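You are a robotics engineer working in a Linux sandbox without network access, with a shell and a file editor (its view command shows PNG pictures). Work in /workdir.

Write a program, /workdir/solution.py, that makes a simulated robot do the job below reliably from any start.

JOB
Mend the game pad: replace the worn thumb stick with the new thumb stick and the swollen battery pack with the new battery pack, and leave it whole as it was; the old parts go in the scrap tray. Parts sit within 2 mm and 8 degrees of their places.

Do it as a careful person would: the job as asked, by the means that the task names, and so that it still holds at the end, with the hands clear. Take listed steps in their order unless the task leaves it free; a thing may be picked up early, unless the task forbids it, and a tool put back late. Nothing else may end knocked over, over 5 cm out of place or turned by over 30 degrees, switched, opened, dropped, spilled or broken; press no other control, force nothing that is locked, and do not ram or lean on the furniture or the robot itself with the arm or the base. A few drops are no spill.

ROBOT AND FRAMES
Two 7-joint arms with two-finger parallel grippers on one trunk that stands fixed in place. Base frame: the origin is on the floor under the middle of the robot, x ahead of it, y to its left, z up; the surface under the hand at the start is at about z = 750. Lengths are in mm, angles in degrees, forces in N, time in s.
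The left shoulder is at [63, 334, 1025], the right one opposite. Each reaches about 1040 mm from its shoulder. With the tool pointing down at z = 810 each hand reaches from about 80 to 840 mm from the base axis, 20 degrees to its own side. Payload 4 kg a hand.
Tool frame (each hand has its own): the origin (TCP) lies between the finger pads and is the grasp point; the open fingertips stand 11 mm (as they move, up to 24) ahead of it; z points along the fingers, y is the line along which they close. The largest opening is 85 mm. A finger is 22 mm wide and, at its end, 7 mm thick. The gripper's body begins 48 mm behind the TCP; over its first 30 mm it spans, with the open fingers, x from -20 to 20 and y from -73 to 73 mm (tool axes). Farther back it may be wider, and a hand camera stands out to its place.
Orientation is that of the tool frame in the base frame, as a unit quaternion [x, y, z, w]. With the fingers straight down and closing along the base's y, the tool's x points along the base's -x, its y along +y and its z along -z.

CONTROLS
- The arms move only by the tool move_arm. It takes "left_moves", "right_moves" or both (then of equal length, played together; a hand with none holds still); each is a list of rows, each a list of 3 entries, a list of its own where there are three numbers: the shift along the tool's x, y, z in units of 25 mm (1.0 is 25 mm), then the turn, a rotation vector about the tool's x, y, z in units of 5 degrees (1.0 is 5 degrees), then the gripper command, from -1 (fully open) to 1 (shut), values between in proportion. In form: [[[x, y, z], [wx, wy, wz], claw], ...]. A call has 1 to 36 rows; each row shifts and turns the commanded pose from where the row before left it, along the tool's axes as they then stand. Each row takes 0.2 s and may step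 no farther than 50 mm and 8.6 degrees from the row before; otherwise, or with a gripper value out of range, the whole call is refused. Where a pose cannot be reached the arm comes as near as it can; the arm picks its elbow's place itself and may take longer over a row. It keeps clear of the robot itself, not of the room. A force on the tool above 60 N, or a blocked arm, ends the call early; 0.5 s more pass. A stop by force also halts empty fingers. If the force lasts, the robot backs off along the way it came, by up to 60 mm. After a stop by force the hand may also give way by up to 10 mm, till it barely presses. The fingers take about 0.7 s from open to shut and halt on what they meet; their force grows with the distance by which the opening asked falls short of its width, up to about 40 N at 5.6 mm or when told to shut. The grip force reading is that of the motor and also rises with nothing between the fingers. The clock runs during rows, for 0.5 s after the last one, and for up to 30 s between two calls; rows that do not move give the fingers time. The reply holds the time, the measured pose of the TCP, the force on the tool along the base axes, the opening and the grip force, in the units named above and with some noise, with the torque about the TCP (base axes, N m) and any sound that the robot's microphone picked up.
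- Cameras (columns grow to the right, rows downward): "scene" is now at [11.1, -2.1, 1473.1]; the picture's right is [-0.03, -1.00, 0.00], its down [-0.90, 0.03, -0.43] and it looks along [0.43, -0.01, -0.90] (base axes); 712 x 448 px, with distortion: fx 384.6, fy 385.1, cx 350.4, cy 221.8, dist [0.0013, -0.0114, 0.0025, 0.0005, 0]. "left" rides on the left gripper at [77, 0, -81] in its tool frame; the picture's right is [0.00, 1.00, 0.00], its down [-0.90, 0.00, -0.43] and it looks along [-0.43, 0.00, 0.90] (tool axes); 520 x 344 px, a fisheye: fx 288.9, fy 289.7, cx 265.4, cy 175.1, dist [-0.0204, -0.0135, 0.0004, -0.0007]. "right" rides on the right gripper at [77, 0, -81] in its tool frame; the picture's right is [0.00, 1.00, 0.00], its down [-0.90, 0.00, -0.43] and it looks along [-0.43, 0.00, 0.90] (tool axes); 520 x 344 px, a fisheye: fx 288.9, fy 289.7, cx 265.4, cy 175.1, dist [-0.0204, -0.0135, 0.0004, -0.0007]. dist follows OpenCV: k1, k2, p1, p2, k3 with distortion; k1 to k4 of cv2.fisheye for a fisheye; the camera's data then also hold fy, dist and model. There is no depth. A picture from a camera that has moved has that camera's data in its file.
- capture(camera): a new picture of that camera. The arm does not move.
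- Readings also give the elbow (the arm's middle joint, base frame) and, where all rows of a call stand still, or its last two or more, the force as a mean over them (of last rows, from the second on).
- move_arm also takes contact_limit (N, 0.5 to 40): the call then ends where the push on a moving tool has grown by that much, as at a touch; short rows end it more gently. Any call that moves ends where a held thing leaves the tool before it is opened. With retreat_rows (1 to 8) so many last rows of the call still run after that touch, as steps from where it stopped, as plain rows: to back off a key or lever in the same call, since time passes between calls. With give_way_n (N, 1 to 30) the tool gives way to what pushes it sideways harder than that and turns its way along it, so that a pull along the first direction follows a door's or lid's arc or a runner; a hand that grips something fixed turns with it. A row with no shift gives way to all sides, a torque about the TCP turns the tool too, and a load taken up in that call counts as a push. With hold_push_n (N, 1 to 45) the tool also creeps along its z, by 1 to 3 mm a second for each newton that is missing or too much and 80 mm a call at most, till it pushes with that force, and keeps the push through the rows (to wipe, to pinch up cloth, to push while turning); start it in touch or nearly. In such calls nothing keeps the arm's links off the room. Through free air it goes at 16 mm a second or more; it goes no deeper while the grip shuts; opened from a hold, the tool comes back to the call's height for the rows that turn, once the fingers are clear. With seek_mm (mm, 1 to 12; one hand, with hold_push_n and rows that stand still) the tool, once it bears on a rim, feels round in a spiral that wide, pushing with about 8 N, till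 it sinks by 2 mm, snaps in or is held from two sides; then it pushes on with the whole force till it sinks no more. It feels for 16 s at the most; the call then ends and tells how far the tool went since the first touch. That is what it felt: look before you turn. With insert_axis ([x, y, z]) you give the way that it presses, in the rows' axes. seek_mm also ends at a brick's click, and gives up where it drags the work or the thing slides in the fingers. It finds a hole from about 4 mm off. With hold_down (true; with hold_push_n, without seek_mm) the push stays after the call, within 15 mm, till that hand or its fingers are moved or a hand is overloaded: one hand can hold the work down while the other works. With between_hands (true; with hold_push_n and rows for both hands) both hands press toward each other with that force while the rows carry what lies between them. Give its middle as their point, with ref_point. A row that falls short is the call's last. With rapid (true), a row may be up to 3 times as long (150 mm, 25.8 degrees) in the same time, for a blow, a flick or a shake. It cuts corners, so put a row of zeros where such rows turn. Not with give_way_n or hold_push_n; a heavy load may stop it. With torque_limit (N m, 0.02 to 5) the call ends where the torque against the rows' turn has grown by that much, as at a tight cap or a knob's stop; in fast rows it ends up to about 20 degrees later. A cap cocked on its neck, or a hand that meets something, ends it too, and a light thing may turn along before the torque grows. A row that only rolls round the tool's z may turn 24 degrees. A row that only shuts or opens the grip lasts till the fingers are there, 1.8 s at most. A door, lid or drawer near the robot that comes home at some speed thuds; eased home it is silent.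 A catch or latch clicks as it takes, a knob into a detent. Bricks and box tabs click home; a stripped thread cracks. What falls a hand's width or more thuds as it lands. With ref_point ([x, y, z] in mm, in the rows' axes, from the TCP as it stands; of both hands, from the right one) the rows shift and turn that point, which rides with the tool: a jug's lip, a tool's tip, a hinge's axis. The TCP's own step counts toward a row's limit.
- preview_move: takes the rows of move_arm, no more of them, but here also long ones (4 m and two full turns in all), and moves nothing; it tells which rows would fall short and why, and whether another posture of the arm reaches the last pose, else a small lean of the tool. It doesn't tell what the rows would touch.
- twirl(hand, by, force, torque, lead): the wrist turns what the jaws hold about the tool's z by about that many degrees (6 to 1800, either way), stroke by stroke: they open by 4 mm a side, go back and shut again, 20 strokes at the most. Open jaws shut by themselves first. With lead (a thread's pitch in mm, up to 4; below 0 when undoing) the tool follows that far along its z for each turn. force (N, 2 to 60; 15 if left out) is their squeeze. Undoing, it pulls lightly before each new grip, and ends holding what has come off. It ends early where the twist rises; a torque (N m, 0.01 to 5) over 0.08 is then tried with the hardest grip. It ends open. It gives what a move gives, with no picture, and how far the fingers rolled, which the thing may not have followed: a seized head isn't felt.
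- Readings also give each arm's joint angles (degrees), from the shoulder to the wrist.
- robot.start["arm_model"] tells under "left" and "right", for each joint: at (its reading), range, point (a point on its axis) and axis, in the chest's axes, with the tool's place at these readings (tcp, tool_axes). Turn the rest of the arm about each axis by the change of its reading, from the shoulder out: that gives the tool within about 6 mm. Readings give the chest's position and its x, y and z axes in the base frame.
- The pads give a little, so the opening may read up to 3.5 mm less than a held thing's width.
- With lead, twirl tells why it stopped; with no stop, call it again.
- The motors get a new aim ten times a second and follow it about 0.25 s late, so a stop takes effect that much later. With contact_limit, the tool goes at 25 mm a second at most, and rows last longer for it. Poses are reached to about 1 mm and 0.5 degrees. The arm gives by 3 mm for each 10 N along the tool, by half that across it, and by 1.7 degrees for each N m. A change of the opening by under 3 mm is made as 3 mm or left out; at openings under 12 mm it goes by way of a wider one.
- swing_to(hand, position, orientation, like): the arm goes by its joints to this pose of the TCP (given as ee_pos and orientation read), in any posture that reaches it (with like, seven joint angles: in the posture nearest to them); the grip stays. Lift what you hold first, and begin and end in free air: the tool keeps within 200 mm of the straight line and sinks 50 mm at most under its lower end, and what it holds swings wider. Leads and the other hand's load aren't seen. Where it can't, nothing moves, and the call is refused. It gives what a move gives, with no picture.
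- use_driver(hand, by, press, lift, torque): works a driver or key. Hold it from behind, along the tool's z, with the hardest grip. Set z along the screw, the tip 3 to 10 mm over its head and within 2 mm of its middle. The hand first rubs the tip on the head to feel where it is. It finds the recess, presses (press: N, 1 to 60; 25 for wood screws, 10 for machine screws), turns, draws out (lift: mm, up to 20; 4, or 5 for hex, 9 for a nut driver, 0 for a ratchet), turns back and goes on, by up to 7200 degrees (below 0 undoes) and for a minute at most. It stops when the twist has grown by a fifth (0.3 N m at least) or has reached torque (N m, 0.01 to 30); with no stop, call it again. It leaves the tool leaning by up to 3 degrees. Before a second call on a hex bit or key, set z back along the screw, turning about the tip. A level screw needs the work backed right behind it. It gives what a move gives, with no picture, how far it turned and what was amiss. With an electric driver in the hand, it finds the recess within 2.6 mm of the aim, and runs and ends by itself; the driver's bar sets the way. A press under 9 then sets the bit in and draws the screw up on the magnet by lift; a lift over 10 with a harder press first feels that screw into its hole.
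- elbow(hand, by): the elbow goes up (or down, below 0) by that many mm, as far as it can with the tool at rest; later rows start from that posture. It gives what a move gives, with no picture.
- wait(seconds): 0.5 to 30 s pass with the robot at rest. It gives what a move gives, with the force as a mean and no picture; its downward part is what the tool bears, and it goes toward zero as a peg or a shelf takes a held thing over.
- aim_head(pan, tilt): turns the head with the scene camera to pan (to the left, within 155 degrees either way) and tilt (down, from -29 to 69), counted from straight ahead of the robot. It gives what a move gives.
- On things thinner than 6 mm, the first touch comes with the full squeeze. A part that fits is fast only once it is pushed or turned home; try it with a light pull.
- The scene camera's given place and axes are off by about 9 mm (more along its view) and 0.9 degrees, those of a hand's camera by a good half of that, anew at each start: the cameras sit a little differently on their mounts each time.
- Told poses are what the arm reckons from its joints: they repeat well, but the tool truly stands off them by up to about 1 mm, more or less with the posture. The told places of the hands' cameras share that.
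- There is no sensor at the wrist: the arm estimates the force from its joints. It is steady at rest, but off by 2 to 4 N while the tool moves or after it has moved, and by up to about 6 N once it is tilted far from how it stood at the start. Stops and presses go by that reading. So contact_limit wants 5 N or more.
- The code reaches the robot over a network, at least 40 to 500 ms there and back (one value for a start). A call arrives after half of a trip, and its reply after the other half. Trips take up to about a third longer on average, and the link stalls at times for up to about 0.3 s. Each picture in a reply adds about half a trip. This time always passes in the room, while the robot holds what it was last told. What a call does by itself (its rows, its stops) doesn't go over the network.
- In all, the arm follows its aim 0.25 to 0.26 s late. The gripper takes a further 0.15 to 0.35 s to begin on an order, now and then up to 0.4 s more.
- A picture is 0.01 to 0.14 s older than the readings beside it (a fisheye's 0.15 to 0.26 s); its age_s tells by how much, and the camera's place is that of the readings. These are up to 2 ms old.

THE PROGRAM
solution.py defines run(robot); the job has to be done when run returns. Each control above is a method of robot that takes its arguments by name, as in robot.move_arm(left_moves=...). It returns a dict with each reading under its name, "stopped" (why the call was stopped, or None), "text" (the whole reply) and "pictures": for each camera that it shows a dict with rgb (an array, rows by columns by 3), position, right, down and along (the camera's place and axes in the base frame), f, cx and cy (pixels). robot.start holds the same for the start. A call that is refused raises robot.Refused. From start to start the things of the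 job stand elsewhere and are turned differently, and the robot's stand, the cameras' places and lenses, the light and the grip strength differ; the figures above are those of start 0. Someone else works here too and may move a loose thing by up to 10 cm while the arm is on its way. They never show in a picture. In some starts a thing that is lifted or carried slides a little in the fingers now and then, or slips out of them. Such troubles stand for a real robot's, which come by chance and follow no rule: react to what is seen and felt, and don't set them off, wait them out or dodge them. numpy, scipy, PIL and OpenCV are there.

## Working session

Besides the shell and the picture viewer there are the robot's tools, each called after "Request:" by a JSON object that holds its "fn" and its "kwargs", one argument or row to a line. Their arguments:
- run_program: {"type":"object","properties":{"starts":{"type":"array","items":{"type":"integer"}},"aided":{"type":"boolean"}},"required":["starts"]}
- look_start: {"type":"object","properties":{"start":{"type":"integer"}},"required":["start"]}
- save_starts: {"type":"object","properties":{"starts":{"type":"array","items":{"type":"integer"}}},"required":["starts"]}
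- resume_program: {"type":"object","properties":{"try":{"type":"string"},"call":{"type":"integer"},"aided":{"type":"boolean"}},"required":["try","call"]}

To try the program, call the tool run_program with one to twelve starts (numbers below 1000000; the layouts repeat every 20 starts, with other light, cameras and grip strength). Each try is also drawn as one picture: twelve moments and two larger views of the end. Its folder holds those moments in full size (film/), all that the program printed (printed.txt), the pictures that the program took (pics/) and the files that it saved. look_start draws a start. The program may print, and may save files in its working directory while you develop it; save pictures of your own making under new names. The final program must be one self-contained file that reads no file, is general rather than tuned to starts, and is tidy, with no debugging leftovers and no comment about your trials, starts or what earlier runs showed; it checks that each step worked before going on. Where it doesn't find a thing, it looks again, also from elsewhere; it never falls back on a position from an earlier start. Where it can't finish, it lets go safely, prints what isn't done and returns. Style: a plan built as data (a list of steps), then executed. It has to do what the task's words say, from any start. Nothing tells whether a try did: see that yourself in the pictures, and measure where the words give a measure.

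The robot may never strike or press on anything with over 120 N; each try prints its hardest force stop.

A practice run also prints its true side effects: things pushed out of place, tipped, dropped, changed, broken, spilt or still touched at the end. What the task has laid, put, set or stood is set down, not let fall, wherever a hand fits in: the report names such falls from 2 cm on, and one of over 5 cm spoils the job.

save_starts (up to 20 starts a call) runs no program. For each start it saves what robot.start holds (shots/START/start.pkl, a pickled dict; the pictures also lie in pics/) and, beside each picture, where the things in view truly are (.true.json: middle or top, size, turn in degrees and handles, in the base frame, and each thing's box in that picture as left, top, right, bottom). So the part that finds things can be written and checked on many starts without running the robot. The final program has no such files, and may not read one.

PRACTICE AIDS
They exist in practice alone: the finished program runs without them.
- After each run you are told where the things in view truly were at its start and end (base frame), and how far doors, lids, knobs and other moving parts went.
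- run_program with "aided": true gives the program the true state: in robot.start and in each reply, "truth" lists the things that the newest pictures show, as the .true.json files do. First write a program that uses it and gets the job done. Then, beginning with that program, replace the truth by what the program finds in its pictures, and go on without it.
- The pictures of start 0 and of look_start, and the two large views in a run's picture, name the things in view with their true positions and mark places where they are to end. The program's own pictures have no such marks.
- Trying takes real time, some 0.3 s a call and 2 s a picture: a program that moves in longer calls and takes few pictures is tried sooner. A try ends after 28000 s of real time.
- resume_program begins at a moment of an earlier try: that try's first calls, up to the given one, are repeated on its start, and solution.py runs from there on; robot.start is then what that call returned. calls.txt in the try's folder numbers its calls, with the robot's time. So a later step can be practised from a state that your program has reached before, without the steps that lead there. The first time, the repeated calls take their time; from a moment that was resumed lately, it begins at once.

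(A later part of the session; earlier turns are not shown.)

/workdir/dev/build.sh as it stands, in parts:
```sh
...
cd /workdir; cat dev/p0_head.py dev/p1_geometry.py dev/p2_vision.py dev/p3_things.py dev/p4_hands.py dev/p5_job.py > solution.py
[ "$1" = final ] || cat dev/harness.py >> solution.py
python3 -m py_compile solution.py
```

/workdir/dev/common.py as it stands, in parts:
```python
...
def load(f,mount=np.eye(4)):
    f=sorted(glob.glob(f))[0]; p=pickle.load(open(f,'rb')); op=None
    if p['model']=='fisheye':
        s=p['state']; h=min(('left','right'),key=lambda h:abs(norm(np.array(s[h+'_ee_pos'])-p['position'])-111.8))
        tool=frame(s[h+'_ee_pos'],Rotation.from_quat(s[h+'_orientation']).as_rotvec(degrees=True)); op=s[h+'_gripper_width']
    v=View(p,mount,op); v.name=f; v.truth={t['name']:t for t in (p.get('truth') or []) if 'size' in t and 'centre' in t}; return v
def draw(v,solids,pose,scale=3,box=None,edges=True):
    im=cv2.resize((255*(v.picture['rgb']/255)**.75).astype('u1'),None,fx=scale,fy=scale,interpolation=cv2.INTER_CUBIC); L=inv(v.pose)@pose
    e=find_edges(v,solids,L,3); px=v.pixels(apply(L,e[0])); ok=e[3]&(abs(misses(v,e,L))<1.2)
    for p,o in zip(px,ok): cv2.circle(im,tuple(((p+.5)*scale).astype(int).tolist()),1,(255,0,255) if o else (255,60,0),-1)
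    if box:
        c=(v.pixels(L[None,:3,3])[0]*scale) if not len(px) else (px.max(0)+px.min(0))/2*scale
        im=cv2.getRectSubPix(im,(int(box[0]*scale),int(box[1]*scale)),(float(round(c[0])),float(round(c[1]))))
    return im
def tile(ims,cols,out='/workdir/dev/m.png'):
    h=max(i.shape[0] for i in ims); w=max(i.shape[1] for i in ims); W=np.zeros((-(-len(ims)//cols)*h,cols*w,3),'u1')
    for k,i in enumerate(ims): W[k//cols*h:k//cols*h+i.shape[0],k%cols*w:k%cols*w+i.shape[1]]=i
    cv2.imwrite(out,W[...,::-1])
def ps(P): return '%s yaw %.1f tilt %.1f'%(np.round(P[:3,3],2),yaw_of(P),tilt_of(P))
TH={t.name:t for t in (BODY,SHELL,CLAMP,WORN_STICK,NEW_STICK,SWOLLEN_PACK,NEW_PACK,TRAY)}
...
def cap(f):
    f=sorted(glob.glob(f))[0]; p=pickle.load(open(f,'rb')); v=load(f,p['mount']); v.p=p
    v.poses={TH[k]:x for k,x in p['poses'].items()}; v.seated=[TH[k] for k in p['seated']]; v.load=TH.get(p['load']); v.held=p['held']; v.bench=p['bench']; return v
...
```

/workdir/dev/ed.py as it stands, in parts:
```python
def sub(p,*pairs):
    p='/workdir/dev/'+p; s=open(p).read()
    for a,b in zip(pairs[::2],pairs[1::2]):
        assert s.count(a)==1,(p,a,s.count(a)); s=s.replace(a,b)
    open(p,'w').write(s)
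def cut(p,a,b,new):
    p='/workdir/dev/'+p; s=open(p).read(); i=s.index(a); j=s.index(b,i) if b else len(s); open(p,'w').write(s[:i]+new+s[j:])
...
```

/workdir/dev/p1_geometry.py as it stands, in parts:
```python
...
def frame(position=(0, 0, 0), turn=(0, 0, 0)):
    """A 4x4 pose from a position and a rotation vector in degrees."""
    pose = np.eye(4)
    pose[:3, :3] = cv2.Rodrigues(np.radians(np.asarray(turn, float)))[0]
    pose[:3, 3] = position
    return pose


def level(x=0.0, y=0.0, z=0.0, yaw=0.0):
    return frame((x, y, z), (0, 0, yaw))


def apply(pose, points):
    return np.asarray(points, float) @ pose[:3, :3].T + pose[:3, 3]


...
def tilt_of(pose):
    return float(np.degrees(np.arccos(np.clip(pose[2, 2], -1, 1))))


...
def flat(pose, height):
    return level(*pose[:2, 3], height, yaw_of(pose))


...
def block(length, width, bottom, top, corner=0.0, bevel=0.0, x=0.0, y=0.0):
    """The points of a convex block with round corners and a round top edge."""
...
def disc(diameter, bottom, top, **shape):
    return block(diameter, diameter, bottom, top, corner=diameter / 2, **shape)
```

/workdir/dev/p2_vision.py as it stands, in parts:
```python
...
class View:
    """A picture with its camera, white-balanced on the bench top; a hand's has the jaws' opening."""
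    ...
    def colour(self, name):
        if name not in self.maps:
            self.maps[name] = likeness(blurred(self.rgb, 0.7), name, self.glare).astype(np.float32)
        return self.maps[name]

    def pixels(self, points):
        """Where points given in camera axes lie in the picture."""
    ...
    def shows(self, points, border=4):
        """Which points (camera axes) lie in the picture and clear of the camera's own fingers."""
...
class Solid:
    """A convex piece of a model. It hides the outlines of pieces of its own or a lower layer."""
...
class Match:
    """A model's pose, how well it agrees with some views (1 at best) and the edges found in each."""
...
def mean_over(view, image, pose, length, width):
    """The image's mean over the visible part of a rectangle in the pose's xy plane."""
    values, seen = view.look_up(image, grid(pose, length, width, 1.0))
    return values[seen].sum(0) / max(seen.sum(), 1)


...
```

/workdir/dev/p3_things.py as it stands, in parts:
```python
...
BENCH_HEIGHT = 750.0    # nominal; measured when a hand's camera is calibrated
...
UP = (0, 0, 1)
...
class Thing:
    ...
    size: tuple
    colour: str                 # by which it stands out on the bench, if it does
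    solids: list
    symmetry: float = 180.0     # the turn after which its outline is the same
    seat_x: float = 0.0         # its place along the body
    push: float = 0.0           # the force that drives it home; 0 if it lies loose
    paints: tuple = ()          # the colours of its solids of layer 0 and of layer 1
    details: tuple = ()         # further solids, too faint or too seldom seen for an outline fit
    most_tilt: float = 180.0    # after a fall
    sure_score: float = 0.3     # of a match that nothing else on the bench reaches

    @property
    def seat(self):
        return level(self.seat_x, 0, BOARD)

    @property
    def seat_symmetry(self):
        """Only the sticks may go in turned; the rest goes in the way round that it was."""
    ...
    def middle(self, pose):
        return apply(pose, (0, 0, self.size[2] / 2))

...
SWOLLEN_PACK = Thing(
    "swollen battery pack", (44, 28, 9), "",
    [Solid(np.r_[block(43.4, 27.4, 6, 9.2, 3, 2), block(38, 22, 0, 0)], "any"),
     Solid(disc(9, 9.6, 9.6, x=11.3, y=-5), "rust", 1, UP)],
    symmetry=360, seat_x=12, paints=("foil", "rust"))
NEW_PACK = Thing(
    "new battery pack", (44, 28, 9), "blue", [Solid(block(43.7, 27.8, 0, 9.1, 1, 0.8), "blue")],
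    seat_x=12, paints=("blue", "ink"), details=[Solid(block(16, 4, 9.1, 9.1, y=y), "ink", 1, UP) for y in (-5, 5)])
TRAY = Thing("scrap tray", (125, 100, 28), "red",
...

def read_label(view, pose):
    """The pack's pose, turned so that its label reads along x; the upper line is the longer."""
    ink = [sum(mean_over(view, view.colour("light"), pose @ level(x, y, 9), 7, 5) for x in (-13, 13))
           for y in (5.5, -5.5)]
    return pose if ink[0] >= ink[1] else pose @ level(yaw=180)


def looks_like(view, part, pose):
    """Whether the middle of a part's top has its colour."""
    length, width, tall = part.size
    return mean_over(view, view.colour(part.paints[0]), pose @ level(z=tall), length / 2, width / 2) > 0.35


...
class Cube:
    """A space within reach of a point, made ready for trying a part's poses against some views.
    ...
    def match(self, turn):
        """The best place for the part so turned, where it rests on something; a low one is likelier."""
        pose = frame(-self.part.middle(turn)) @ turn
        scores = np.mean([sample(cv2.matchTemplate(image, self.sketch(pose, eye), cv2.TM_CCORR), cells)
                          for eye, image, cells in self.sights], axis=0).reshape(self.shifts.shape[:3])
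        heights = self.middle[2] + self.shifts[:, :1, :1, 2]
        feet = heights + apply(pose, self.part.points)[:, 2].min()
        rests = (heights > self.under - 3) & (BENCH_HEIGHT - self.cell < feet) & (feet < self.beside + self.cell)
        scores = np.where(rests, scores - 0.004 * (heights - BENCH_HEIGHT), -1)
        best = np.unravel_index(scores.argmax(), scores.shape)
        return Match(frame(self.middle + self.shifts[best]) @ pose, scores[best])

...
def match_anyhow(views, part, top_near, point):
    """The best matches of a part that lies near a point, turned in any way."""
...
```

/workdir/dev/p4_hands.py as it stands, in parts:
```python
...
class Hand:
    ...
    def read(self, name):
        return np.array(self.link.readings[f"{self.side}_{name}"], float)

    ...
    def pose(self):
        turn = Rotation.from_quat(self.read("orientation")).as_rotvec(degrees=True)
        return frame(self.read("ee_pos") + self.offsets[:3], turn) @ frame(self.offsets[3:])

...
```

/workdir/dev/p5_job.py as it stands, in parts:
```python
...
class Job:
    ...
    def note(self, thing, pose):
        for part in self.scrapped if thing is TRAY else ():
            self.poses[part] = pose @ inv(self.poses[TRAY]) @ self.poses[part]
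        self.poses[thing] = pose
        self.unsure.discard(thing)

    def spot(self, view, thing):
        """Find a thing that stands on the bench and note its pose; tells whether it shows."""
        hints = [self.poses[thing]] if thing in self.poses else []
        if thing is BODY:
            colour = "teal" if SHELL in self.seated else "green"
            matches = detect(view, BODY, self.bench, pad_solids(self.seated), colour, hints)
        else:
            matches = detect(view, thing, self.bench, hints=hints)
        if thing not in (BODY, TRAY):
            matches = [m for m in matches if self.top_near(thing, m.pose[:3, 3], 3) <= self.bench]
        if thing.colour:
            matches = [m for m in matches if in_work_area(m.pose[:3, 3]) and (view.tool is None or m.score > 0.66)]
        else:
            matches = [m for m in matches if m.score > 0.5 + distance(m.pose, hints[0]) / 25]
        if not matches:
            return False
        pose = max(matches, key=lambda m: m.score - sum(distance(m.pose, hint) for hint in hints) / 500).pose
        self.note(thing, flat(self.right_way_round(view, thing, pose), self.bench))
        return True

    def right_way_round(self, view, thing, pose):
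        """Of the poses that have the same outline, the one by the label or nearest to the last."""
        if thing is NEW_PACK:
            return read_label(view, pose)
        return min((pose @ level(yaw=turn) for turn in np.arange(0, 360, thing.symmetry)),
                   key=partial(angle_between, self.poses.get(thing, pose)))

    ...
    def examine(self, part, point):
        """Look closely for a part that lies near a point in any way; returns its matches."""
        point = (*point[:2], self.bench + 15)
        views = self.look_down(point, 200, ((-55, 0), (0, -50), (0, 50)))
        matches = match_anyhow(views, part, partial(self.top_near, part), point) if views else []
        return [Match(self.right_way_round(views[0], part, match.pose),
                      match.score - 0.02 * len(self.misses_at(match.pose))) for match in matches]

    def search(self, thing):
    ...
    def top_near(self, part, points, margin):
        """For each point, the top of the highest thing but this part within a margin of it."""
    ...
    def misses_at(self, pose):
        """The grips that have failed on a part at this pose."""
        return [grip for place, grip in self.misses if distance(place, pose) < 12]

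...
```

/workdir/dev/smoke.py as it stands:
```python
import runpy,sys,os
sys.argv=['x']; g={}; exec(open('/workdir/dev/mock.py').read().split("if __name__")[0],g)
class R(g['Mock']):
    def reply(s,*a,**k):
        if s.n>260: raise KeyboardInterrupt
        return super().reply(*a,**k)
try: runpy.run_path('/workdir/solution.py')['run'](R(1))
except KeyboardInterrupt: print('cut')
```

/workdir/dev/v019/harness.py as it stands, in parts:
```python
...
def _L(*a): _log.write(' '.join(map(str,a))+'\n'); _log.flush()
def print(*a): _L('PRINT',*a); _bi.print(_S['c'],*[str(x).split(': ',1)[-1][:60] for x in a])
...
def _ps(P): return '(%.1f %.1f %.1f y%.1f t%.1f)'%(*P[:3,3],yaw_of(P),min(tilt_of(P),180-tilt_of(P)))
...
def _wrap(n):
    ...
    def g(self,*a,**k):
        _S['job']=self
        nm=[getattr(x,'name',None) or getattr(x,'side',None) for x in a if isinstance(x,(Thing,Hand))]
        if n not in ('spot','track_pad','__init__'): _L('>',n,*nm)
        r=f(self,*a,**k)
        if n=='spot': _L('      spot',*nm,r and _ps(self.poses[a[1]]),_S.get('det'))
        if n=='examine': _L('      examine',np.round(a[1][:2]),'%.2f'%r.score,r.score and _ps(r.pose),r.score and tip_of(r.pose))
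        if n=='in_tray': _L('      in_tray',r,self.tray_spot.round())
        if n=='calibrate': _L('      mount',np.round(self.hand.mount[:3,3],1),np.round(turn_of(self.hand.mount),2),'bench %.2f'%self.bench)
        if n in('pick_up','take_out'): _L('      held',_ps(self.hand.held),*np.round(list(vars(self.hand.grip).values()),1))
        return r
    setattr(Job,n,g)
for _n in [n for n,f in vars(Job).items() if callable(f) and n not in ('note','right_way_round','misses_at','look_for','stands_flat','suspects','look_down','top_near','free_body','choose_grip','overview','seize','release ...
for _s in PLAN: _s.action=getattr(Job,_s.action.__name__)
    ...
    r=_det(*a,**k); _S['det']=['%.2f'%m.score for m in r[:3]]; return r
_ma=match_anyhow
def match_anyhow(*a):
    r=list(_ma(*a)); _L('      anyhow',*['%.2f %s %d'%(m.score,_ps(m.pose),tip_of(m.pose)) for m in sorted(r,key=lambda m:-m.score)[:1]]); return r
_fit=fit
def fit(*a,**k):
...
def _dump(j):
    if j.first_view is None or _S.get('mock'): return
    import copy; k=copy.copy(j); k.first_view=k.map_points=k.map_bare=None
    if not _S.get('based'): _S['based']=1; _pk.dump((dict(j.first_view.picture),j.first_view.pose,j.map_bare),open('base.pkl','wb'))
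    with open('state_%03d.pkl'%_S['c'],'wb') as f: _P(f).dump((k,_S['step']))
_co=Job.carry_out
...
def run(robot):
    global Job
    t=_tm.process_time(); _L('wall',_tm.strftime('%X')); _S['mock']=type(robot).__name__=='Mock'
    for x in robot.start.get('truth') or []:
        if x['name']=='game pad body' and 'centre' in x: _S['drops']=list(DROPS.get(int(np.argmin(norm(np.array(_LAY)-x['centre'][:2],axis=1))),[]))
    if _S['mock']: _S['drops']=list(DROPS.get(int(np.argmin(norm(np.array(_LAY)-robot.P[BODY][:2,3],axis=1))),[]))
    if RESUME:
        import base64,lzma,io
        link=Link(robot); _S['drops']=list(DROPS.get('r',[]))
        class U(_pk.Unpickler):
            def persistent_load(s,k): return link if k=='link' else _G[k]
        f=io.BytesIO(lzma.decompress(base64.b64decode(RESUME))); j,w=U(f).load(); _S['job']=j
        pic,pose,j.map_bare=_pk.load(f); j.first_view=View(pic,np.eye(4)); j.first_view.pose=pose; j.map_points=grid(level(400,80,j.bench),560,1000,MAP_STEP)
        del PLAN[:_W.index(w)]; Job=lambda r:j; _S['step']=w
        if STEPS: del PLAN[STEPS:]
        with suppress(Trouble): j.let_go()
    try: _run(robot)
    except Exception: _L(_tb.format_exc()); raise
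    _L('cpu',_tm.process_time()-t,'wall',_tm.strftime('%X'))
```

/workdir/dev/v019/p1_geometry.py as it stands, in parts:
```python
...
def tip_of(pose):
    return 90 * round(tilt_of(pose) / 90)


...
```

```bash
cd /workdir && cat dev/mock.py; cat dev/mockall.sh; cat dev/t7.py; cat dev/t7.sh; cat dev/mkset.py; cat dev/common.py; cat dev/res.sh; cat dev/ed.py
```

```text
"""Crude offline stand-in for the robot: python3 dev/mock.py FIRST LAST [p_slip p_move]"""
import sys,os,json,pickle,time,io,contextlib
sys.path.insert(0,'/workdir/dev'); from kin import Arm
src=open('/workdir/solution.py').read()
os.makedirs('/tmp/mock',exist_ok=True); os.chdir('/tmp/mock')
exec(src.split('# ======== dev harness')[0])
np.set_printoptions(precision=1,suppress=True)
class Refused(Exception): pass
COL={BODY:[(70,72,80),(30,105,60)]+[(210,185,90)]*3+[(25,25,25)]*8,SHELL:[(45,140,128)]+[(225,222,210)]*4+[(70,70,70)]*2,CLAMP:[(165,167,170)],WORN_STICK:[(125,115,85),(90,90,90),(185,175,150)]+[(110,70,20)]*4,NEW_STICK:[(40,40,42),(30,30,30),(35,35,35)]+[(170,170,160)]*4,SWOLLEN_PACK:[(175,172,162)],NEW_PACK:[(50,110,200)],TRAY:[(190,60,55)]}
class Mock:
    Refused=Refused
    def __init__(s,n,ps=0,pm=0):
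        s.r=np.random.default_rng(n); s.ps,s.pm=ps,pm; s.start=pickle.load(open(f'/workdir/shots/{n%20}/start.pkl','rb')); T={}
        for c in('scene','left','right'): T.update({t['name']:t for t in json.load(open(f'/workdir/shots/{n%20}/pics/000_{c}.true.json'))['things'] if 'size' in t and 'centre' in t})
        L=lambda k:level(*T[k]['centre'][:2],750,T[k]['yaw'])
        s.P={BODY:L('game pad body'),NEW_STICK:L('thumb stick'),NEW_PACK:L('battery pack'),TRAY:L('scrap tray')@level(yaw=90)}
        s.inpad=[SHELL,CLAMP,WORN_STICK,SWOLLEN_PACK]; s.fast=set(s.inpad[:3]); px,py,_=T['heating plate plug']['centre']; s.ex,s.ey=px-305,py-120
        s.clutter=[(level(px+85,py+280,750),120,200,80),(level(px,py,750),70,70,54),(level(px-10,py+490,750),15,190,17),(level(px+100,py+700,750),230,250,40)]
        s.arm={h:Arm(s.start,h) for h in('left','right')}; s.q={h:np.array(s.start[h+'_joint angles']) for h in s.arm}
        s.T={h:frame(s.start[h+'_ee_pos'],Rotation.from_quat(s.start[h+'_orientation']).as_rotvec(degrees=True)) for h in s.arm}
        s.w={h:85. for h in s.arm}; s.load={h:None for h in s.arm}; s.t=0; s.n=0; s.notes=[]; s.pics=0
        s.mount={h:frame(s.r.normal(0,3,3),s.r.normal(0,.4,3)) for h in('left','right','scene')}; s.sync()
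        for h in s.arm: s.start['pictures'][h]['position']=(s.T[h]@CAMERA)[:3,3]
    def sync(s):
        for p in s.inpad: s.P[p]=s.P[BODY]@p.seat
        for h,l in s.load.items():
            if l: s.P[l[0]]=s.T[h]@l[1]
    def note(s,x):
        if not s.notes or s.notes[-1][1]!=x: s.notes.append((s.n,x))
    def top(s,pts,skip):
        z=np.where((pts[:,0]>s.ex)&(pts[:,1]>s.ey),750.,0)
        for t,P in s.P.items():
            if t is not skip and not any(l and l[0] is t for l in s.load.values()):
                l=np.abs(apply(inv(P),pts)); h=t.size[2]+0*z
                if t is TRAY: h[(l[:,0]<58)&(l[:,1]<46)]=4
                if t is BODY: h[:]=13
                if t.symmetry==90 and skip is SHELL and t in s.inpad and distance(s.P[SHELL],s.P[BODY])<4: continue
                z=np.maximum(z,np.where(gap_to(t,P,pts)<=0,P[2,3]+h,0))
        for P,a,b,c in s.clutter:
            l=np.abs(apply(inv(P),pts)); z=np.maximum(z,np.where((l[:,0]<a/2)&(l[:,1]<b/2),750+c,0))
        return z
    def support(s,p,P):
        seat=s.P[BODY]@p.seat
        if distance(P,seat)<4 and abs(wrap(yaw_of(P)-yaw_of(seat),p.symmetry))<5: return 763+(0 if distance(P,seat)<1.1 else 3)
        return s.top(grid(P,*p.size[:2],2).reshape(-1,3),p).max()
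    def depth(s,h,T):
        w=s.w[h]; pts=np.concatenate([grid(T@level(0,k*(w/2+4)*(h=="left"),tip_reach(w)),22,6,3).reshape(-1,3) for k in(-1,1)]); l=s.load[h]
        d=(s.top(pts,l and l[0])-pts[:,2]).max()
        pts=apply(T,[[x,y,-48 if y==0 else -60-w/5] for x in(-20,20) for y in(-59-w/8,0,59+w/8)]+[[100,0,-62],[60,0,-62]]); d=max(d,(s.top(pts,l and l[0])-pts[:,2]).max())
        if l: P=T@l[1]; d=max(d,s.support(l[0],P)-apply(P,block(*l[0].size[:2],0,9))[:,2].min())
        return d
    def ik(s,h,T):
        a,q=s.arm[h],s.q[h].copy(); W=np.ones(7)
        for _ in range(12):
            p,R,pt,ax=a.fk(q); e=np.r_[(T[:3,3]-p)/300,Rotation.from_matrix(T[:3,:3]@R.T).as_rotvec()]
            if norm(e)<2e-3: s.q[h]=q; return True
            J=np.r_[np.cross(ax,p-pt).T/300,ax.T]*W; q=q+np.degrees(J.T@np.linalg.solve(J@J.T+1e-4*np.eye(6),e))
            W[(q<a.rng[:,0])|(q>a.rng[:,1])]=0; q=np.clip(q,*a.rng.T)
        return False
    def reply(s,dt,stopped=None,text='',**k):
        s.t+=dt+.9; s.n+=1; r=dict(stopped=stopped,text=text,clock=s.t,**k)
        for h in s.arm: r.update({h+'_ee_pos':np.round(s.T[h][:3,3],1),h+'_orientation':Rotation.from_matrix(s.T[h][:3,:3]).as_quat(),h+'_force':[0,0,0],h+'_gripper_width':round(s.w[h],1),h+'_joint angles':s.q[h]})
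        if s.n>1500: raise SystemError('too long')
        return r
    def drop(s,h):
        p=s.load[h][0]; P=s.P[p]; s.load[h]=None; z=s.support(p,P)
        if P[2,3]-z>20: s.note('fall %s %d'%(p.name,P[2,3]-z))
        s.P[p]=level(*P[:2,3],z,yaw_of(P))
        if z==763 and distance(P,s.P[BODY]@p.seat)<1.1: s.inpad.append(p)
    def meddle(s):
        if s.r.random()<s.pm and all(T[2,3]>800 for T in s.T.values()):
            c=[t for t,P in s.P.items() if P[2,3]==750 and t is not TRAY]+[TRAY]*(WORN_STICK in s.inpad); t=c[s.r.integers(len(c))]
            for _ in range(30):
                P=level(*s.r.uniform(-70,70,2))@s.P[t]@level(yaw=s.r.uniform(-20,20))
                old=dict(s.P); [s.P.pop(p) for p in s.inpad if t is BODY]
                ok=(s.top(grid(P,t.size[0]+50,t.size[1]+50,5).reshape(-1,3),t)==750).all(); s.P=old
                if ok: s.P[t]=P; s.sync(); s.note('MOVED '+t.name); break
    def move_arm(s,left_moves=None,right_moves=None,contact_limit=None,hold_push_n=None,**k):
        h='left' if left_moves else 'right'; rows=left_moves or right_moves; text=''; dt=0
        if len(rows)>36 or any(norm(r[0])>2 or norm(r[1])>1.72 for r in rows): raise Refused('rows')
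        s.meddle(); want=(1-rows[0][2])*42.5
        if s.load[h] and want>s.w[h]: s.drop(h)
        if not s.load[h]:
            for p in sorted(s.P,key=lambda p:-p.size[1]):
                l=inv(s.T[h])@s.P[p]; yaw=round(yaw_of(inv(l))/90)*90; w=p.size[1-yaw//90%2]
                if want<w<s.w[h] and p not in(BODY,TRAY) and abs(l[0,3])<12 and abs(l[1,3])<8 and 0<l[2,3]-tip_reach(w)<min(p.size[2],16)-1:
                    l[1,3]=0; s.load[h]=(p,l); want=w
                    if p in s.inpad: s.inpad.remove(p)
                    if p in s.fast: s.fast.remove(p); text+='heard: pop\n'
                    break
            s.w[h]=want
        for sh,tu,_ in rows:
            dt+=max(.2,norm(sh) if contact_limit else 0); T=s.T[h]@frame(np.array(sh)*25,np.array(tu)*5); l=s.load[h]
            if not s.ik(h,T): s.note('reach %s %s'%(h,s.q[h][[2,3,6]])); return s.reply(dt,None,'out of reach')
            d=s.depth(h,T) if T[2,3]<900 else -99
            if hold_push_n:
                if d<2: s.T[h]=raised(T,d); s.sync()
                if l and l[0].push and hold_push_n>24 and l[0] not in s.fast and s.support(l[0],s.P[l[0]])==763: s.fast.add(l[0]); text+='heard: snap\n'
                continue
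            if d>.3 and contact_limit: s.T[h]=raised(T,d); s.sync(); return s.reply(dt,'touch',text)
            if d>2: s.note('COLLISION %s %d'%(h,d//5*5))
            s.T[h]=T; s.sync()
            if l and d<-5 and s.r.random()<s.ps:
                if s.r.random()<.5: s.note('SLIDE '+l[0].name); s.load[h]=(l[0],frame((s.r.normal(0,.5),0,s.r.uniform(1,3)))@l[1]); s.sync()
                else: s.drop(h); s.w[h]=0; s.note('SLIP %s z%d'%(l[0].name,s.P[l[0]][2,3])); return s.reply(dt,'left the tool',text)
        return s.reply(dt,None,text)
    def swing_to(s,hand,position,orientation,like):
        s.meddle(); T=frame(position,Rotation.from_quat(orientation).as_rotvec(degrees=True)); q=s.q[hand]; s.q[hand]=np.clip(like,*s.arm[hand].rng.T)
        if not s.ik(hand,T): s.q[hand]=q; raise Refused('no posture')
        s.T[hand]=T; return s.reply(1+np.abs(q-s.q[hand]).max()/22)
    def aim_head(s,**k): return s.reply(1)
    def wait(s,seconds): return s.reply(seconds)
    def capture(s,camera):
        s.pics+=1; pic=dict(s.start['pictures'][camera])
        if camera!='scene': C=s.T[camera]@CAMERA; pic.update(position=C[:3,3],right=C[:3,0],down=C[:3,1],along=C[:3,2])
        v=View(pic,s.mount[camera]); H,W=pic['rgb'].shape[:2]; im=np.full((3*H,3*W,3),(225,226,215),'u1'); I=inv(v.pose)
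        def paint(pts,col):
            l=apply(I,pts); l=l[l[:,2]>3]
            if len(l)<3: return
            o,_=hull_of(l); r=l[np.r_[o,o[0]]]; r=np.concatenate([np.linspace(a,b,int(norm(a-b)/8)+2) for a,b in zip(r,r[1:])])
            cv2.fillPoly(im,[np.round((v.pixels(r)*3+1)*16).astype('i4')],col,cv2.LINE_8,4)
        paint(grid(level(s.ex-150,0,750),300,1600,20).reshape(-1,3),(70,70,75)); paint(grid(level(500,s.ey-200,750),900,400,20).reshape(-1,3),(150,135,105))
        for P,a,b,c in s.clutter: paint(apply(P,block(a,b,0,c)),(120,120,115))
        items=[(apply(P,so.points),c,so.layer*3*(t is BODY)-24*(t is TRAY)+(2 if so.facing is not None else 0)) for t,P in s.P.items() for so,c in zip(t.solids,COL[t]) if so.facing is None or np.dot(so.facing,apply(inv(P),v.pose[:3,3])-so.points[0])>0]
        items+=[(apply(s.P[NEW_PACK],block(a,4,9.2,9.2,y=y)),(130,170,230),0) for a,y in((34,5.5),(14,-5.5))]+[(apply(s.P[SWOLLEN_PACK],disc(10,9.5,9.5,x=11,y=-5)),(190,140,50),0),(apply(s.P[BODY],block(134,56,13,15.6)),(25,25,25),0)]
        for pts,c,b in sorted(items,key=lambda i:i[0][:,2].max()+i[2]): paint(pts,c)
        for h in s.arm:
            for f in finger_solids(s.w[h]): paint(apply(s.T[h],f),(55,55,55))
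        pic['rgb']=np.clip(cv2.resize(im,(W,H),interpolation=cv2.INTER_AREA)+s.r.normal(0,1.5,(H,W,3)),0,255).astype('u1')
        return s.reply(0,pictures={camera:pic})
if __name__=='__main__':
  for n in range(int(sys.argv[1]),int(sys.argv[2])+1):
    m=Mock(n,*map(float,sys.argv[3:])); t0=time.time(); out=[]
    import builtins
    print=lambda *a: m.note('"'+' '.join(a)[-75:])
    if os.environ.get('LOG'): exec('#'+src.split('# ======== dev harness')[1])
    run(m); print=builtins.print
    ok=m.fast=={SHELL,CLAMP,NEW_STICK} and NEW_PACK in m.inpad and all(m.P[p][2,3]==754 for p in(WORN_STICK,SWOLLEN_PACK))
    print(n,'OK' if ok else 'FAIL','t%d calls %d pics %d real %d'%(m.t,m.n,m.pics,time.time()-t0),*['\n    %d %s'%x for x in m.notes[:int(os.environ.get('N',7))]],flush=True)
#!/bin/bash
cd /workdir; export OMP_NUM_THREADS=1; a=$1; b=$2; shift 2; m=$(((a+b)/2))
timeout 570 python3 dev/mock.py $a $m "$@" > /tmp/a.txt 2>&1 &
timeout 570 python3 dev/mock.py $((m+1)) $b "$@" > /tmp/b.txt 2>&1; wait; cat /tmp/a.txt /tmp/b.txt | grep -v "is mended\|take the hands clear"
exec(open('dev/common.py').read()); exec(open('dev/p4_hands.py').read()); exec(open('dev/p5_job.py').read())
import time; cv2.setNumThreads(1)
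S=pickle.load(open('dev/set.pkl','rb')); neg={}; pos={}; t0=time.time(); n=0
for i,(name,near,fs,pt,t) in enumerate(S):
    if not any(a in name for a in sys.argv[2:]) or (not near and len(neg.get(name,[]))>=int(sys.argv[1])) or i<int(os.environ.get('FROM',0)): continue
    vs=[cap(f) for f in fs]; part=TH[name]; j=Job.__new__(Job); v=vs[-1]; j.poses,j.seated,j.bench=v.poses,v.seated,v.bench
    m=match_anyhow(vs,part,lambda p,g:j.top_near(part,p,g),(*pt,765))[0]; c=part.middle(m.pose); n+=1
    if near or (t and norm(c-t[0])<8): pos.setdefault(name,[]).append('%d:%.2f e%d t%d/%d'%(i,m.score,norm(c-t[0]),tilt_of(m.pose),t[2]))
    else: neg.setdefault(name,[]).append((round(float(m.score),2),i))
for k in pos: print(k,' | '.join(pos[k]),'\n   neg',sorted(neg.get(k,[]))[::-1][:6])
print('%.1fs each'%((time.time()-t0)/n))
cd /workdir; export OMP_NUM_THREADS=1 OPENBLAS_NUM_THREADS=1; (python3 dev/t7.py $1 "new thumb" worn shell > /tmp/a.txt 2>&1 & python3 dev/t7.py $1 "new batt" swollen clamp > /tmp/b.txt 2>&1; wait); cat /tmp/a.txt /tmp/b.txt
exec(open('dev/common.py').read())
import re
# triples of examine views that have the sought part within 35 mm of the aim
out=[]
for d in sorted(glob.glob('runs/0[1-9][0-9]_start*')):
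    if not os.path.exists(d+'/log.txt') or d<'runs/019': continue
    part=None;caps=[];seen={}
    for l in open(d+'/log.txt'):
        if l.startswith('> examine'): part=l[10:].strip(); caps=[]
        m=re.match(r'(\d+) +cap left',l)
        if m: caps.append(int(m[1]))
        m=re.match(r' +examine \[ *(-?\d+)\. +(-?\d+)\.',l)
        if m and len(caps)==3:
            fs=['%s/cap_%03d_left.pkl'%(d,c) for c in caps]; v=cap(fs[-1]); pt=np.array([float(m[1]),float(m[2])])
            if not v.truth: continue
            for P in (SHELL,CLAMP,WORN_STICK,NEW_STICK,SWOLLEN_PACK,NEW_PACK):
                t=tr(v,P) or tr(cap(fs[0]),P); near=bool(t) and np.abs(np.array(t[0][:2])-pt).max()<33
                if P.name!=part and (not near or P in v.seated): continue
                key=(P.name,near,tuple(np.round(np.array(t[0])/6)) if near else tuple(np.round(pt/50)),t[2]//8 if near else 0)
                seen[key]=seen.get(key,0)+1
                if seen[key]<=(2 if near and P.name==part else 1): out.append((P.name,near,fs,pt,t))
pickle.dump(out,open('dev/set.pkl','wb'))
import collections
print(collections.Counter((o[0],o[1]) for o in out))
for n in sorted({o[0] for o in out}):
    print(n,[(o[2][0][14:16].strip('/'),int(o[4][0][2]),o[4][2]) for o in out if o[1] and o[0]==n])
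import pickle,glob,os,sys
for f in ('p0_head','p1_geometry','p2_vision','p3_things'):
    if os.path.exists(f'/workdir/dev/{f}.py'): exec(open(f'/workdir/dev/{f}.py').read())
np.set_printoptions(precision=2,suppress=True,linewidth=200)
def load(f,mount=np.eye(4)):
    f=sorted(glob.glob(f))[0]; p=pickle.load(open(f,'rb')); op=None
    if p['model']=='fisheye':
        s=p['state']; h=min(('left','right'),key=lambda h:abs(norm(np.array(s[h+'_ee_pos'])-p['position'])-111.8))
        tool=frame(s[h+'_ee_pos'],Rotation.from_quat(s[h+'_orientation']).as_rotvec(degrees=True)); op=s[h+'_gripper_width']
    v=View(p,mount,op); v.name=f; v.truth={t['name']:t for t in (p.get('truth') or []) if 'size' in t and 'centre' in t}; return v
def draw(v,solids,pose,scale=3,box=None,edges=True):
    im=cv2.resize((255*(v.picture['rgb']/255)**.75).astype('u1'),None,fx=scale,fy=scale,interpolation=cv2.INTER_CUBIC); L=inv(v.pose)@pose
    e=find_edges(v,solids,L,3); px=v.pixels(apply(L,e[0])); ok=e[3]&(abs(misses(v,e,L))<1.2)
    for p,o in zip(px,ok): cv2.circle(im,tuple(((p+.5)*scale).astype(int).tolist()),1,(255,0,255) if o else (255,60,0),-1)
    if box:
        c=(v.pixels(L[None,:3,3])[0]*scale) if not len(px) else (px.max(0)+px.min(0))/2*scale
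        im=cv2.getRectSubPix(im,(int(box[0]*scale),int(box[1]*scale)),(float(round(c[0])),float(round(c[1]))))
    return im
def tile(ims,cols,out='/workdir/dev/m.png'):
    h=max(i.shape[0] for i in ims); w=max(i.shape[1] for i in ims); W=np.zeros((-(-len(ims)//cols)*h,cols*w,3),'u1')
    for k,i in enumerate(ims): W[k//cols*h:k//cols*h+i.shape[0],k%cols*w:k%cols*w+i.shape[1]]=i
    cv2.imwrite(out,W[...,::-1])
def ps(P): return '%s yaw %.1f tilt %.1f'%(np.round(P[:3,3],2),yaw_of(P),tilt_of(P))
TH={t.name:t for t in (BODY,SHELL,CLAMP,WORN_STICK,NEW_STICK,SWOLLEN_PACK,NEW_PACK,TRAY)}
TN={NEW_STICK:'thumb stick',NEW_PACK:'battery pack'}
def cap(f):
    f=sorted(glob.glob(f))[0]; p=pickle.load(open(f,'rb')); v=load(f,p['mount']); v.p=p
    v.poses={TH[k]:x for k,x in p['poses'].items()}; v.seated=[TH[k] for k in p['seated']]; v.load=TH.get(p['load']); v.held=p['held']; v.bench=p['bench']; return v
def tr(v,t):
    x=v.truth.get(TN.get(t,t.name)); return x and (x['centre'],x['yaw'],x['tilt'])
#!/bin/bash
# res.sh RUN_startN CALL [STEPS] : build solution.py that resumes from the saved state
cd /workdir; dev/build.sh; python3 - "$@" <<'F'
import sys,base64,lzma
d=open('/workdir/runs/%s/state_%03d.pkl'%(sys.argv[1],int(sys.argv[2])),'rb').read()+open('/workdir/runs/%s/base.pkl'%sys.argv[1],'rb').read()
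open('/workdir/solution.py','a').write('\nSTEPS=%s\nRESUME=%r\n'%((sys.argv[3:]or[0])[0],base64.b64encode(lzma.compress(d,preset=1))))
F

def sub(p,*pairs):
    p='/workdir/dev/'+p; s=open(p).read()
    for a,b in zip(pairs[::2],pairs[1::2]):
        assert s.count(a)==1,(p,a,s.count(a)); s=s.replace(a,b)
    open(p,'w').write(s)
def cut(p,a,b,new):
    p='/workdir/dev/'+p; s=open(p).read(); i=s.index(a); j=s.index(b,i) if b else len(s); open(p,'w').write(s[:i]+new+s[j:])
G,V,T,H,J='p1_geometry.py','p2_vision.py','p3_things.py','p4_hands.py','p5_job.py'
```

```bash
cd /workdir && cat > dev/t8.py <<'EOF'
exec(open('dev/common.py').read())
S=pickle.load(open('dev/set.pkl','rb')); ims=[]
for i,(name,near,fs,pt,t) in enumerate(S):
    if name!=NEW_PACK.name or not near: continue
    v=cap(fs[i%3]); c=v.pixels(apply(inv(v.pose),[t[0]]))[0]
    cr=lambda im:cv2.resize(cv2.getRectSubPix(im,(90,80),(float(c[0]),float(c[1]))),None,fx=2,fy=2,interpolation=cv2.INTER_CUBIC)
    g=lambda m:cv2.cvtColor((255*np.clip(m,0,1)).astype('u1'),cv2.COLOR_GRAY2RGB)
    ims.append(np.vstack([cr(v.picture['rgb']),cr(g(v.colour('ink')))]))
    print(i,fs[0],t)
tile(ims[:8],8)
EOF
python3 dev/t8.py
```

```text
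1 runs/019_start0/cap_176_left.pkl ([285.0, 225.0, 754.0], 107.0, 0)
2 runs/019_start0/cap_200_left.pkl ([331.0, 152.0, 754.0], 19.0, 0)
7 runs/019_start1/cap_247_left.pkl ([442.0, 3.0, 767.0], -128.0, 0)
9 runs/019_start1/cap_265_left.pkl ([319.0, 43.0, 762.0], -129.0, 21)
10 runs/019_start1/cap_283_left.pkl ([319.0, 43.0, 762.0], -129.0, 21)
11 runs/019_start1/cap_301_left.pkl ([315.0, 46.0, 762.0], -129.0, 20)
12 runs/019_start1/cap_319_left.pkl ([316.0, 47.0, 761.0], -128.0, 20)
13 runs/019_start1/cap_337_left.pkl ([315.0, 49.0, 761.0], -128.0, 19)
14 runs/019_start1/cap_355_left.pkl ([317.0, 46.0, 761.0], -129.0, 19)
17 runs/019_start10/cap_162_left.pkl ([366.0, 55.0, 785.0], -43.0, 56)
20 runs/019_start10/cap_192_left.pkl ([366.0, 55.0, 785.0], -43.0, 56)
81 runs/019_start2/cap_238_left.pkl ([470.0, 12.0, 785.0], -143.0, 90)
84 runs/019_start2/cap_262_left.pkl ([470.0, 12.0, 785.0], -143.0, 90)
148 runs/019_start5/cap_180_left.pkl ([500.0, 42.0, 754.0], -73.0, 0)
162 runs/019_start9/cap_206_left.pkl ([403.0, 247.0, 754.0], -140.0, 0)
```

View /workdir/dev/m.png

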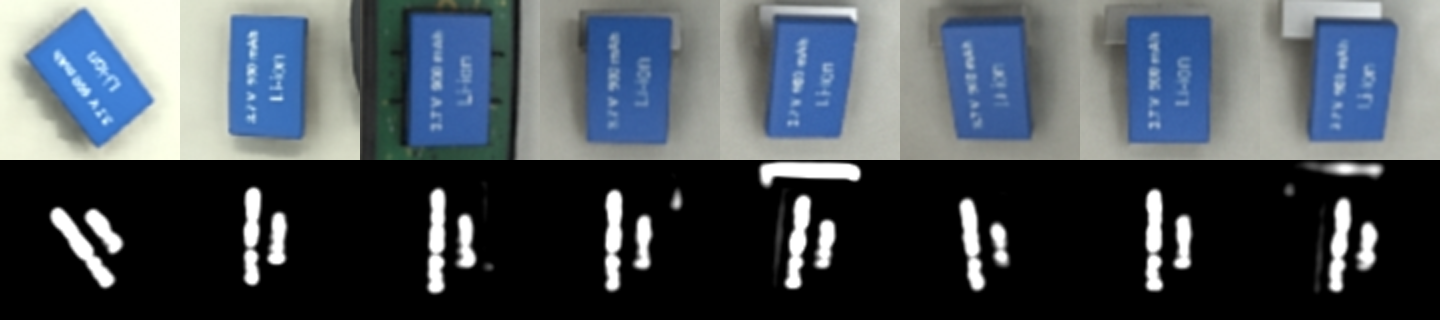

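```bash
cd /workdir && python3 - <<'EOF'
exec(open('/workdir/dev/ed.py').read())
sub(T,'''    seat_x=12, paints=("blue", "ink"), details=[Solid(block(16, 4, 9.1, 9.1, y=y), "ink", 1, UP) for y in (-5, 5)])''',
'''    seat_x=12, paints=("blue",), most_tilt=90)''',
'''    most_tilt: float = 180.0    # after a fall
''','''    most_tilt: float = 180.0    # that needs to be tried after a fall
''',
'''        """The best place for the part so turned, where it rests on something; a low one is likelier."""
''','''        """The best place for the part so turned. It rests on something, most likely low and on a face."""
''',
'''        scores = np.where(rests, scores - 0.004 * (heights - BENCH_HEIGHT), -1)
''','''        askew = np.arccos(min(1, abs(turn[2, :3]).max())) * np.where(self.beside > self.under, 0.2, 1)
        scores = np.where(rests, scores - 0.004 * (heights - BENCH_HEIGHT) - 0.2 * askew, -1)
''')
cut(T,'def read_label','def looks_like','''def read_label(view, pose):
    """The pack's pose with the label for its top, reading along x; the upper line is the longer."""
    back, front = sorted((pose, pose @ frame((0, 0, 9), (0, 180, 0))),
                         key=lambda face: apply(inv(face), view.pose[:3, 3])[2])
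    if view.tool is not None and mean_over(view, view.colour("ink"), front @ level(z=9), 30, 18) < 0.08:
        return back
    ink = [sum(mean_over(view, view.colour("light"), front @ level(x, y, 9), 7, 5) for x in (-13, 13))
           for y in (5.5, -5.5)]
    return front if ink[0] >= ink[1] else front @ level(yaw=180)


''')
sub(J,'''        self.note(thing, flat(self.right_way_round(view, thing, pose), self.bench))
        return True
''','''        pose = self.right_way_round(view, thing, pose)
        self.note(thing, flat(pose, self.bench) if tilt_of(pose) < 90 else pose)
        return True
''')
EOF
cat > dev/t9.py <<'EOF'
exec(open('dev/common.py').read())
import random; random.seed(1)
fs=glob.glob('runs/01[0-9]_start*/cap_*_left.pkl'); random.shuffle(fs); out=[]
for f in fs[:1500]:
    p=pickle.load(open(f,'rb'))
    t=[x for x in p.get('truth') or [] if x['name']=='battery pack' and 'centre' in x and x['tilt']<3 and x['centre'][2]<756]
    if not t or p.get('mount') is None or p.get('load'): continue
    v=cap(f); P=level(*t[0]['centre'][:2],750,t[0]['yaw'])
    if not v.shows(apply(inv(v.pose)@P,NEW_PACK.corners)).all(): continue
    out.append((round(float(mean_over(v,v.colour('ink'),P@level(z=9),30,18)),2),int(norm(P[:3,3]-v.pose[:3,3])),f[5:-9]))
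print(len(out),sorted(out)[:8]); print(sorted(o for o in out if o[1]<250)[:6]); print(np.median([o[0] for o in out]))
EOF
python3 dev/t9.py; export OMP_NUM_THREADS=1; (timeout 400 python3 dev/t7.py 1 "new batt" > /tmp/a.txt 2>&1 & timeout 400 python3 dev/t7.py 3 swollen "new thumb" > /tmp/b.txt 2>&1; wait); cat /tmp/a.txt /tmp/b.txt
```

```text
279 [(0.19, 344, '017_start4/cap_119'), (0.2, 328, '019_start4/cap_272'), (0.2, 345, '017_start4/cap_121'), (0.2, 471, '019_start4/cap_501'), (0.23, 331, '019_start4/cap_210'), (0.28, 328, '019_start4/cap_334'), (0.31, 170, '015_start18/cap_108'), (0.34, 260, '019_start5/cap_150')]
[(0.31, 170, '015_start18/cap_108'), (0.35, 202, '017_start14/cap_135'), (0.36, 178, '015_start11/cap_116'), (0.37, 163, '015_start11/cap_123'), (0.37, 168, '011_start0/cap_064'), (0.37, 192, '015_start3/cap_126')]
0.45
new battery pack 1:0.75 e0 t0/0 | 2:0.75 e1 t0/0 | 7:0.69 e1 t0/0 | 9:0.61 e1 t22/21 | 10:0.62 e0 t22/21 | 11:0.62 e1 t22/20 | 12:0.60 e0 t19/20 | 13:0.62 e1 t18/19 | 14:0.64 e1 t19/19 | 17:0.62 e1 t57/56 | 20:0.62 e1 t58/56 | 81:0.48 e1 t88/90 | 84:0.44 e0 t88/90 | 148:0.72 e0 t0/0 | 162:0.78 e2 t0/0 
   neg [(-0.4, 18)]
5.1s each
new thumb stick 0:0.60 e1 t0/0 | 3:0.33 e2 t0/0 | 6:0.34 e4 t1/0 | 74:0.43 e0 t100/103 | 75:0.41 e1 t99/103 | 80:0.58 e1 t0/0 | 103:0.37 e0 t91/92 | 104:0.38 e0 t91/92 | 123:0.36 e0 t105/107 | 125:0.35 e1 t105/107 | 158:0.56 e0 t0/0 
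   neg [(0.16, 4), (0.14, 76), (0.06, 5)]
swollen battery pack 159:0.42 e6 t21/0 | 174:0.44 e5 t23/0 
   neg [(0.21, 160), (0.19, 161), (-0.03, 164)]
8.8s each
```

```bash
cd /workdir && cat > dev/t8.py <<'EOF'
exec(open('dev/common.py').read()); exec(open('dev/p4_hands.py').read()); exec(open('dev/p5_job.py').read())
S=pickle.load(open('dev/set.pkl','rb')); ims=[]
for i in map(int,sys.argv[1:]):
    name,near,fs,pt,t=S[i]; vs=[cap(f) for f in fs]; part=TH[name]; j=Job.__new__(Job); v=vs[-1]; j.poses,j.seated,j.bench=v.poses,v.seated,v.bench
    tn=lambda p,g:j.top_near(part,p,g); ms=match_anyhow(vs,part,tn,(*pt,765)); m=ms[0]
    for x in ms: print('%.2f'%x.score,ps(x.pose))
    print(t)
    for y in (0,180):
        x=Cube(vs,part,tn,t[0],8,56).match(level(yaw=t[1]+y)); print('  true %.2f'%x.score,ps(x.pose))
    for v in vs: ims.append(draw(v,part.solids,m.pose,2.5,(96,96)))
tile(ims,6)
EOF
python3 dev/t8.py 159 174
```

```text
0.42 [364.96 -10.35 755.48] yaw 162.5 tilt 21.3
0.42 [365.03  -9.9  757.42] yaw 160.6 tilt 22.9
0.42 [364.77 -10.78 757.58] yaw 161.7 tilt 27.8
0.40 [363.89  -6.83 749.5 ] yaw 167.5 tilt 0.0
0.40 [366.21 -10.21 757.4 ] yaw 162.7 tilt 22.5
([363.0, -8.0, 754.0], 163.0, 0)
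  true 0.39 [363.95  -8.   749.5 ] yaw 163.0 tilt 0.0
  true 0.22 [365.84  -6.11 749.5 ] yaw -17.0 tilt 0.0
0.44 [364.96  -9.88 755.53] yaw 164.2 tilt 23.0
0.44 [363.89  -7.18 749.5 ] yaw 165.5 tilt 0.0
0.44 [365.37 -10.48 757.48] yaw 161.5 tilt 24.9
0.43 [365.96  -9.4  757.4 ] yaw 162.3 tilt 22.3
0.42 [364.24 -10.07 755.62] yaw 166.3 tilt 25.8
([363.0, -8.0, 754.0], 163.0, 0)
  true 0.43 [363.95  -8.   749.5 ] yaw 163.0 tilt 0.0
  true 0.23 [365.84  -6.11 749.5 ] yaw -17.0 tilt 0.0
```

View /workdir/dev/m.png

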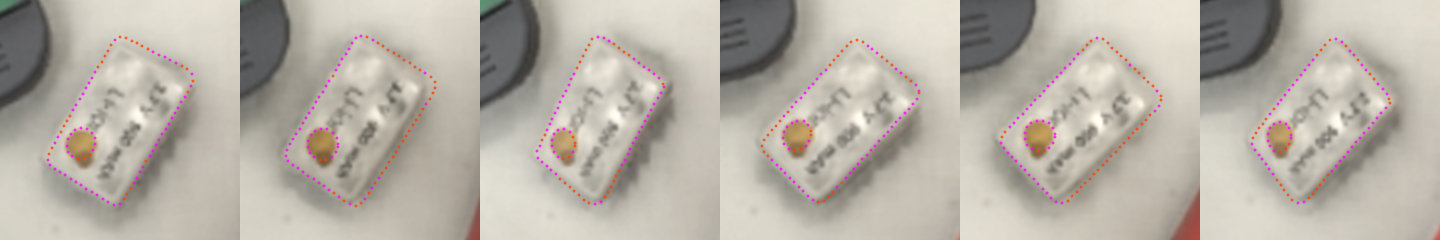

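```bash
cd /workdir && python3 - <<'EOF'
exec(open('/workdir/dev/ed.py').read())
sub(T,'''askew = np.arccos(min(1, abs(turn[2, :3]).max())) * np.where(self.beside > self.under, 0.2, 1)''','''askew = np.arccos(min(1, abs(turn[2, :3]).max()))''','0.2 * askew','0.13 * askew')
sub(J,'''        return [Match(self.right_way_round(views[0], part, match.pose),
                      match.score - 0.02 * len(self.misses_at(match.pose))) for match in matches]
''','''        for match in matches:
            facing = max(views, key=lambda view: abs(apply(inv(match.pose), view.pose[:3, 3])[2]))
            match.pose = self.right_way_round(facing, part, match.pose)
            match.score -= 0.02 * len(self.misses_at(match.pose))
        return matches
''')
sub('harness.py',"""'%.2f'%r.score,r.score and _ps(r.pose),r.score and tip_of(r.pose))""","""*['%.2f %s T%d'%(m.score,np.round(a[0].middle(m.pose)),tilt_of(m.pose)) for m in r[:2]])""",
"'note','right_way_round',","'note','on_bench','grip_cost','beside_pad','right_way_round',",
"""_ma=match_anyhow
def match_anyhow(*a):
    r=list(_ma(*a)); _L('      anyhow',*['%.2f %s %d'%(m.score,_ps(m.pose),tip_of(m.pose)) for m in sorted(r,key=lambda m:-m.score)[:1]]); return r
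""","",
"""    if j.first_view is None or _S.get('mock'): return
    import copy; k=copy.copy(j); k.first_view=k.map_points=k.map_bare=None
    if not _S.get('based'): _S['based']=1; _pk.dump((dict(j.first_view.picture),j.first_view.pose,j.map_bare),open('base.pkl','wb'))
""","""    if j.map_bare is None or _S.get('mock'): return
    import copy; k=copy.copy(j); k.map_points=k.map_bare=None
    if not _S.get('based'): _S['based']=1; _pk.dump(j.map_bare,open('base.pkl','wb'))
""",
"pic,pose,j.map_bare=_pk.load(f); j.first_view=View(pic,np.eye(4)); j.first_view.pose=pose;","j.map_bare=_pk.load(f);")
sub('mock.py',"SWOLLEN_PACK:[(175,172,162)]","SWOLLEN_PACK:[(175,172,162),(190,140,50)]","+[(apply(s.P[SWOLLEN_PACK],disc(10,9.5,9.5,x=11,y=-5)),(190,140,50),0),(apply","+[(apply","block(a,4,9.2,9.2,y=y)","block(a,1.6,9.2,9.2,y=y)")
EOF
dev/build.sh && python3 dev/smoke.py; export OMP_NUM_THREADS=1; (timeout 400 python3 dev/t7.py 0 "new batt" swollen > /tmp/a.txt 2>&1 & timeout 400 python3 dev/t7.py 0 worn "new thumb" > /tmp/b.txt 2>&1; wait); cat /tmp/a.txt /tmp/b.txt
```

```text
188 The game pad is mended.
new battery pack 1:0.75 e0 t0/0 | 2:0.75 e1 t0/0 | 7:0.69 e1 t2/0 | 9:0.67 e0 t20/21 | 10:0.59 e0 t20/21 | 11:0.61 e1 t21/20 | 12:0.63 e0 t21/20 | 13:0.61 e0 t19/19 | 14:0.61 e0 t18/19 | 17:0.57 e1 t57/56 | 20:0.57 e1 t58/56 | 81:0.47 e1 t88/90 | 84:0.44 e0 t88/90 | 148:0.72 e0 t0/0 | 162:0.78 e2 t0/0 
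   neg []
swollen battery pack 159:0.40 e1 t0/0 | 174:0.44 e1 t0/0 
   neg []
6.4s each
new thumb stick 0:0.60 e1 t0/0 | 3:0.33 e2 t0/0 | 6:0.34 e4 t1/0 | 74:0.44 e0 t100/103 | 75:0.42 e1 t99/103 | 80:0.58 e1 t0/0 | 103:0.37 e0 t93/92 | 104:0.39 e0 t89/92 | 123:0.39 e0 t105/107 | 125:0.36 e2 t104/107 | 158:0.56 e0 t0/0 
   neg []
worn thumb stick 58:0.40 e1 t108/111 | 63:0.35 e1 t111/112 | 66:0.35 e1 t110/112 | 71:0.37 e1 t107/111 | 73:0.40 e1 t108/110 | 107:0.24 e0 t0/0 | 138:0.24 e1 t42/43 | 139:0.20 e1 t41/43 | 143:0.22 e0 t51/49 | 144:0.24 e0 t51/49 | 152:0.35 e0 t63/63 | 153:0.34 e1 t65/63 | 157:0.37 e1 t0/0 | 163:0.27 e2 t0/0 
   neg []
7.6s each
```

```bash
cd /workdir && dev/mockall.sh 0 19
```

```text
0 OK t479 calls 200 pics 40 real 20 
1 OK t470 calls 188 pics 40 real 19 
2 OK t444 calls 186 pics 40 real 18 
3 OK t450 calls 184 pics 40 real 19 
4 OK t461 calls 194 pics 44 real 33 
5 OK t455 calls 192 pics 40 real 18 
6 OK t513 calls 208 pics 42 real 22 
7 OK t451 calls 190 pics 40 real 17 
8 OK t447 calls 188 pics 40 real 19 
9 OK t449 calls 186 pics 40 real 18 
10 OK t466 calls 194 pics 40 real 20 
11 OK t485 calls 201 pics 44 real 32 
12 OK t445 calls 186 pics 40 real 18 
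13 OK t466 calls 194 pics 41 real 20 
14 OK t487 calls 194 pics 40 real 18 
15 OK t469 calls 198 pics 42 real 20 
16 OK t461 calls 186 pics 40 real 18 
17 OK t443 calls 186 pics 40 real 17 
18 OK t448 calls 186 pics 40 real 18 
19 OK t478 calls 194 pics 40 real 18 
```

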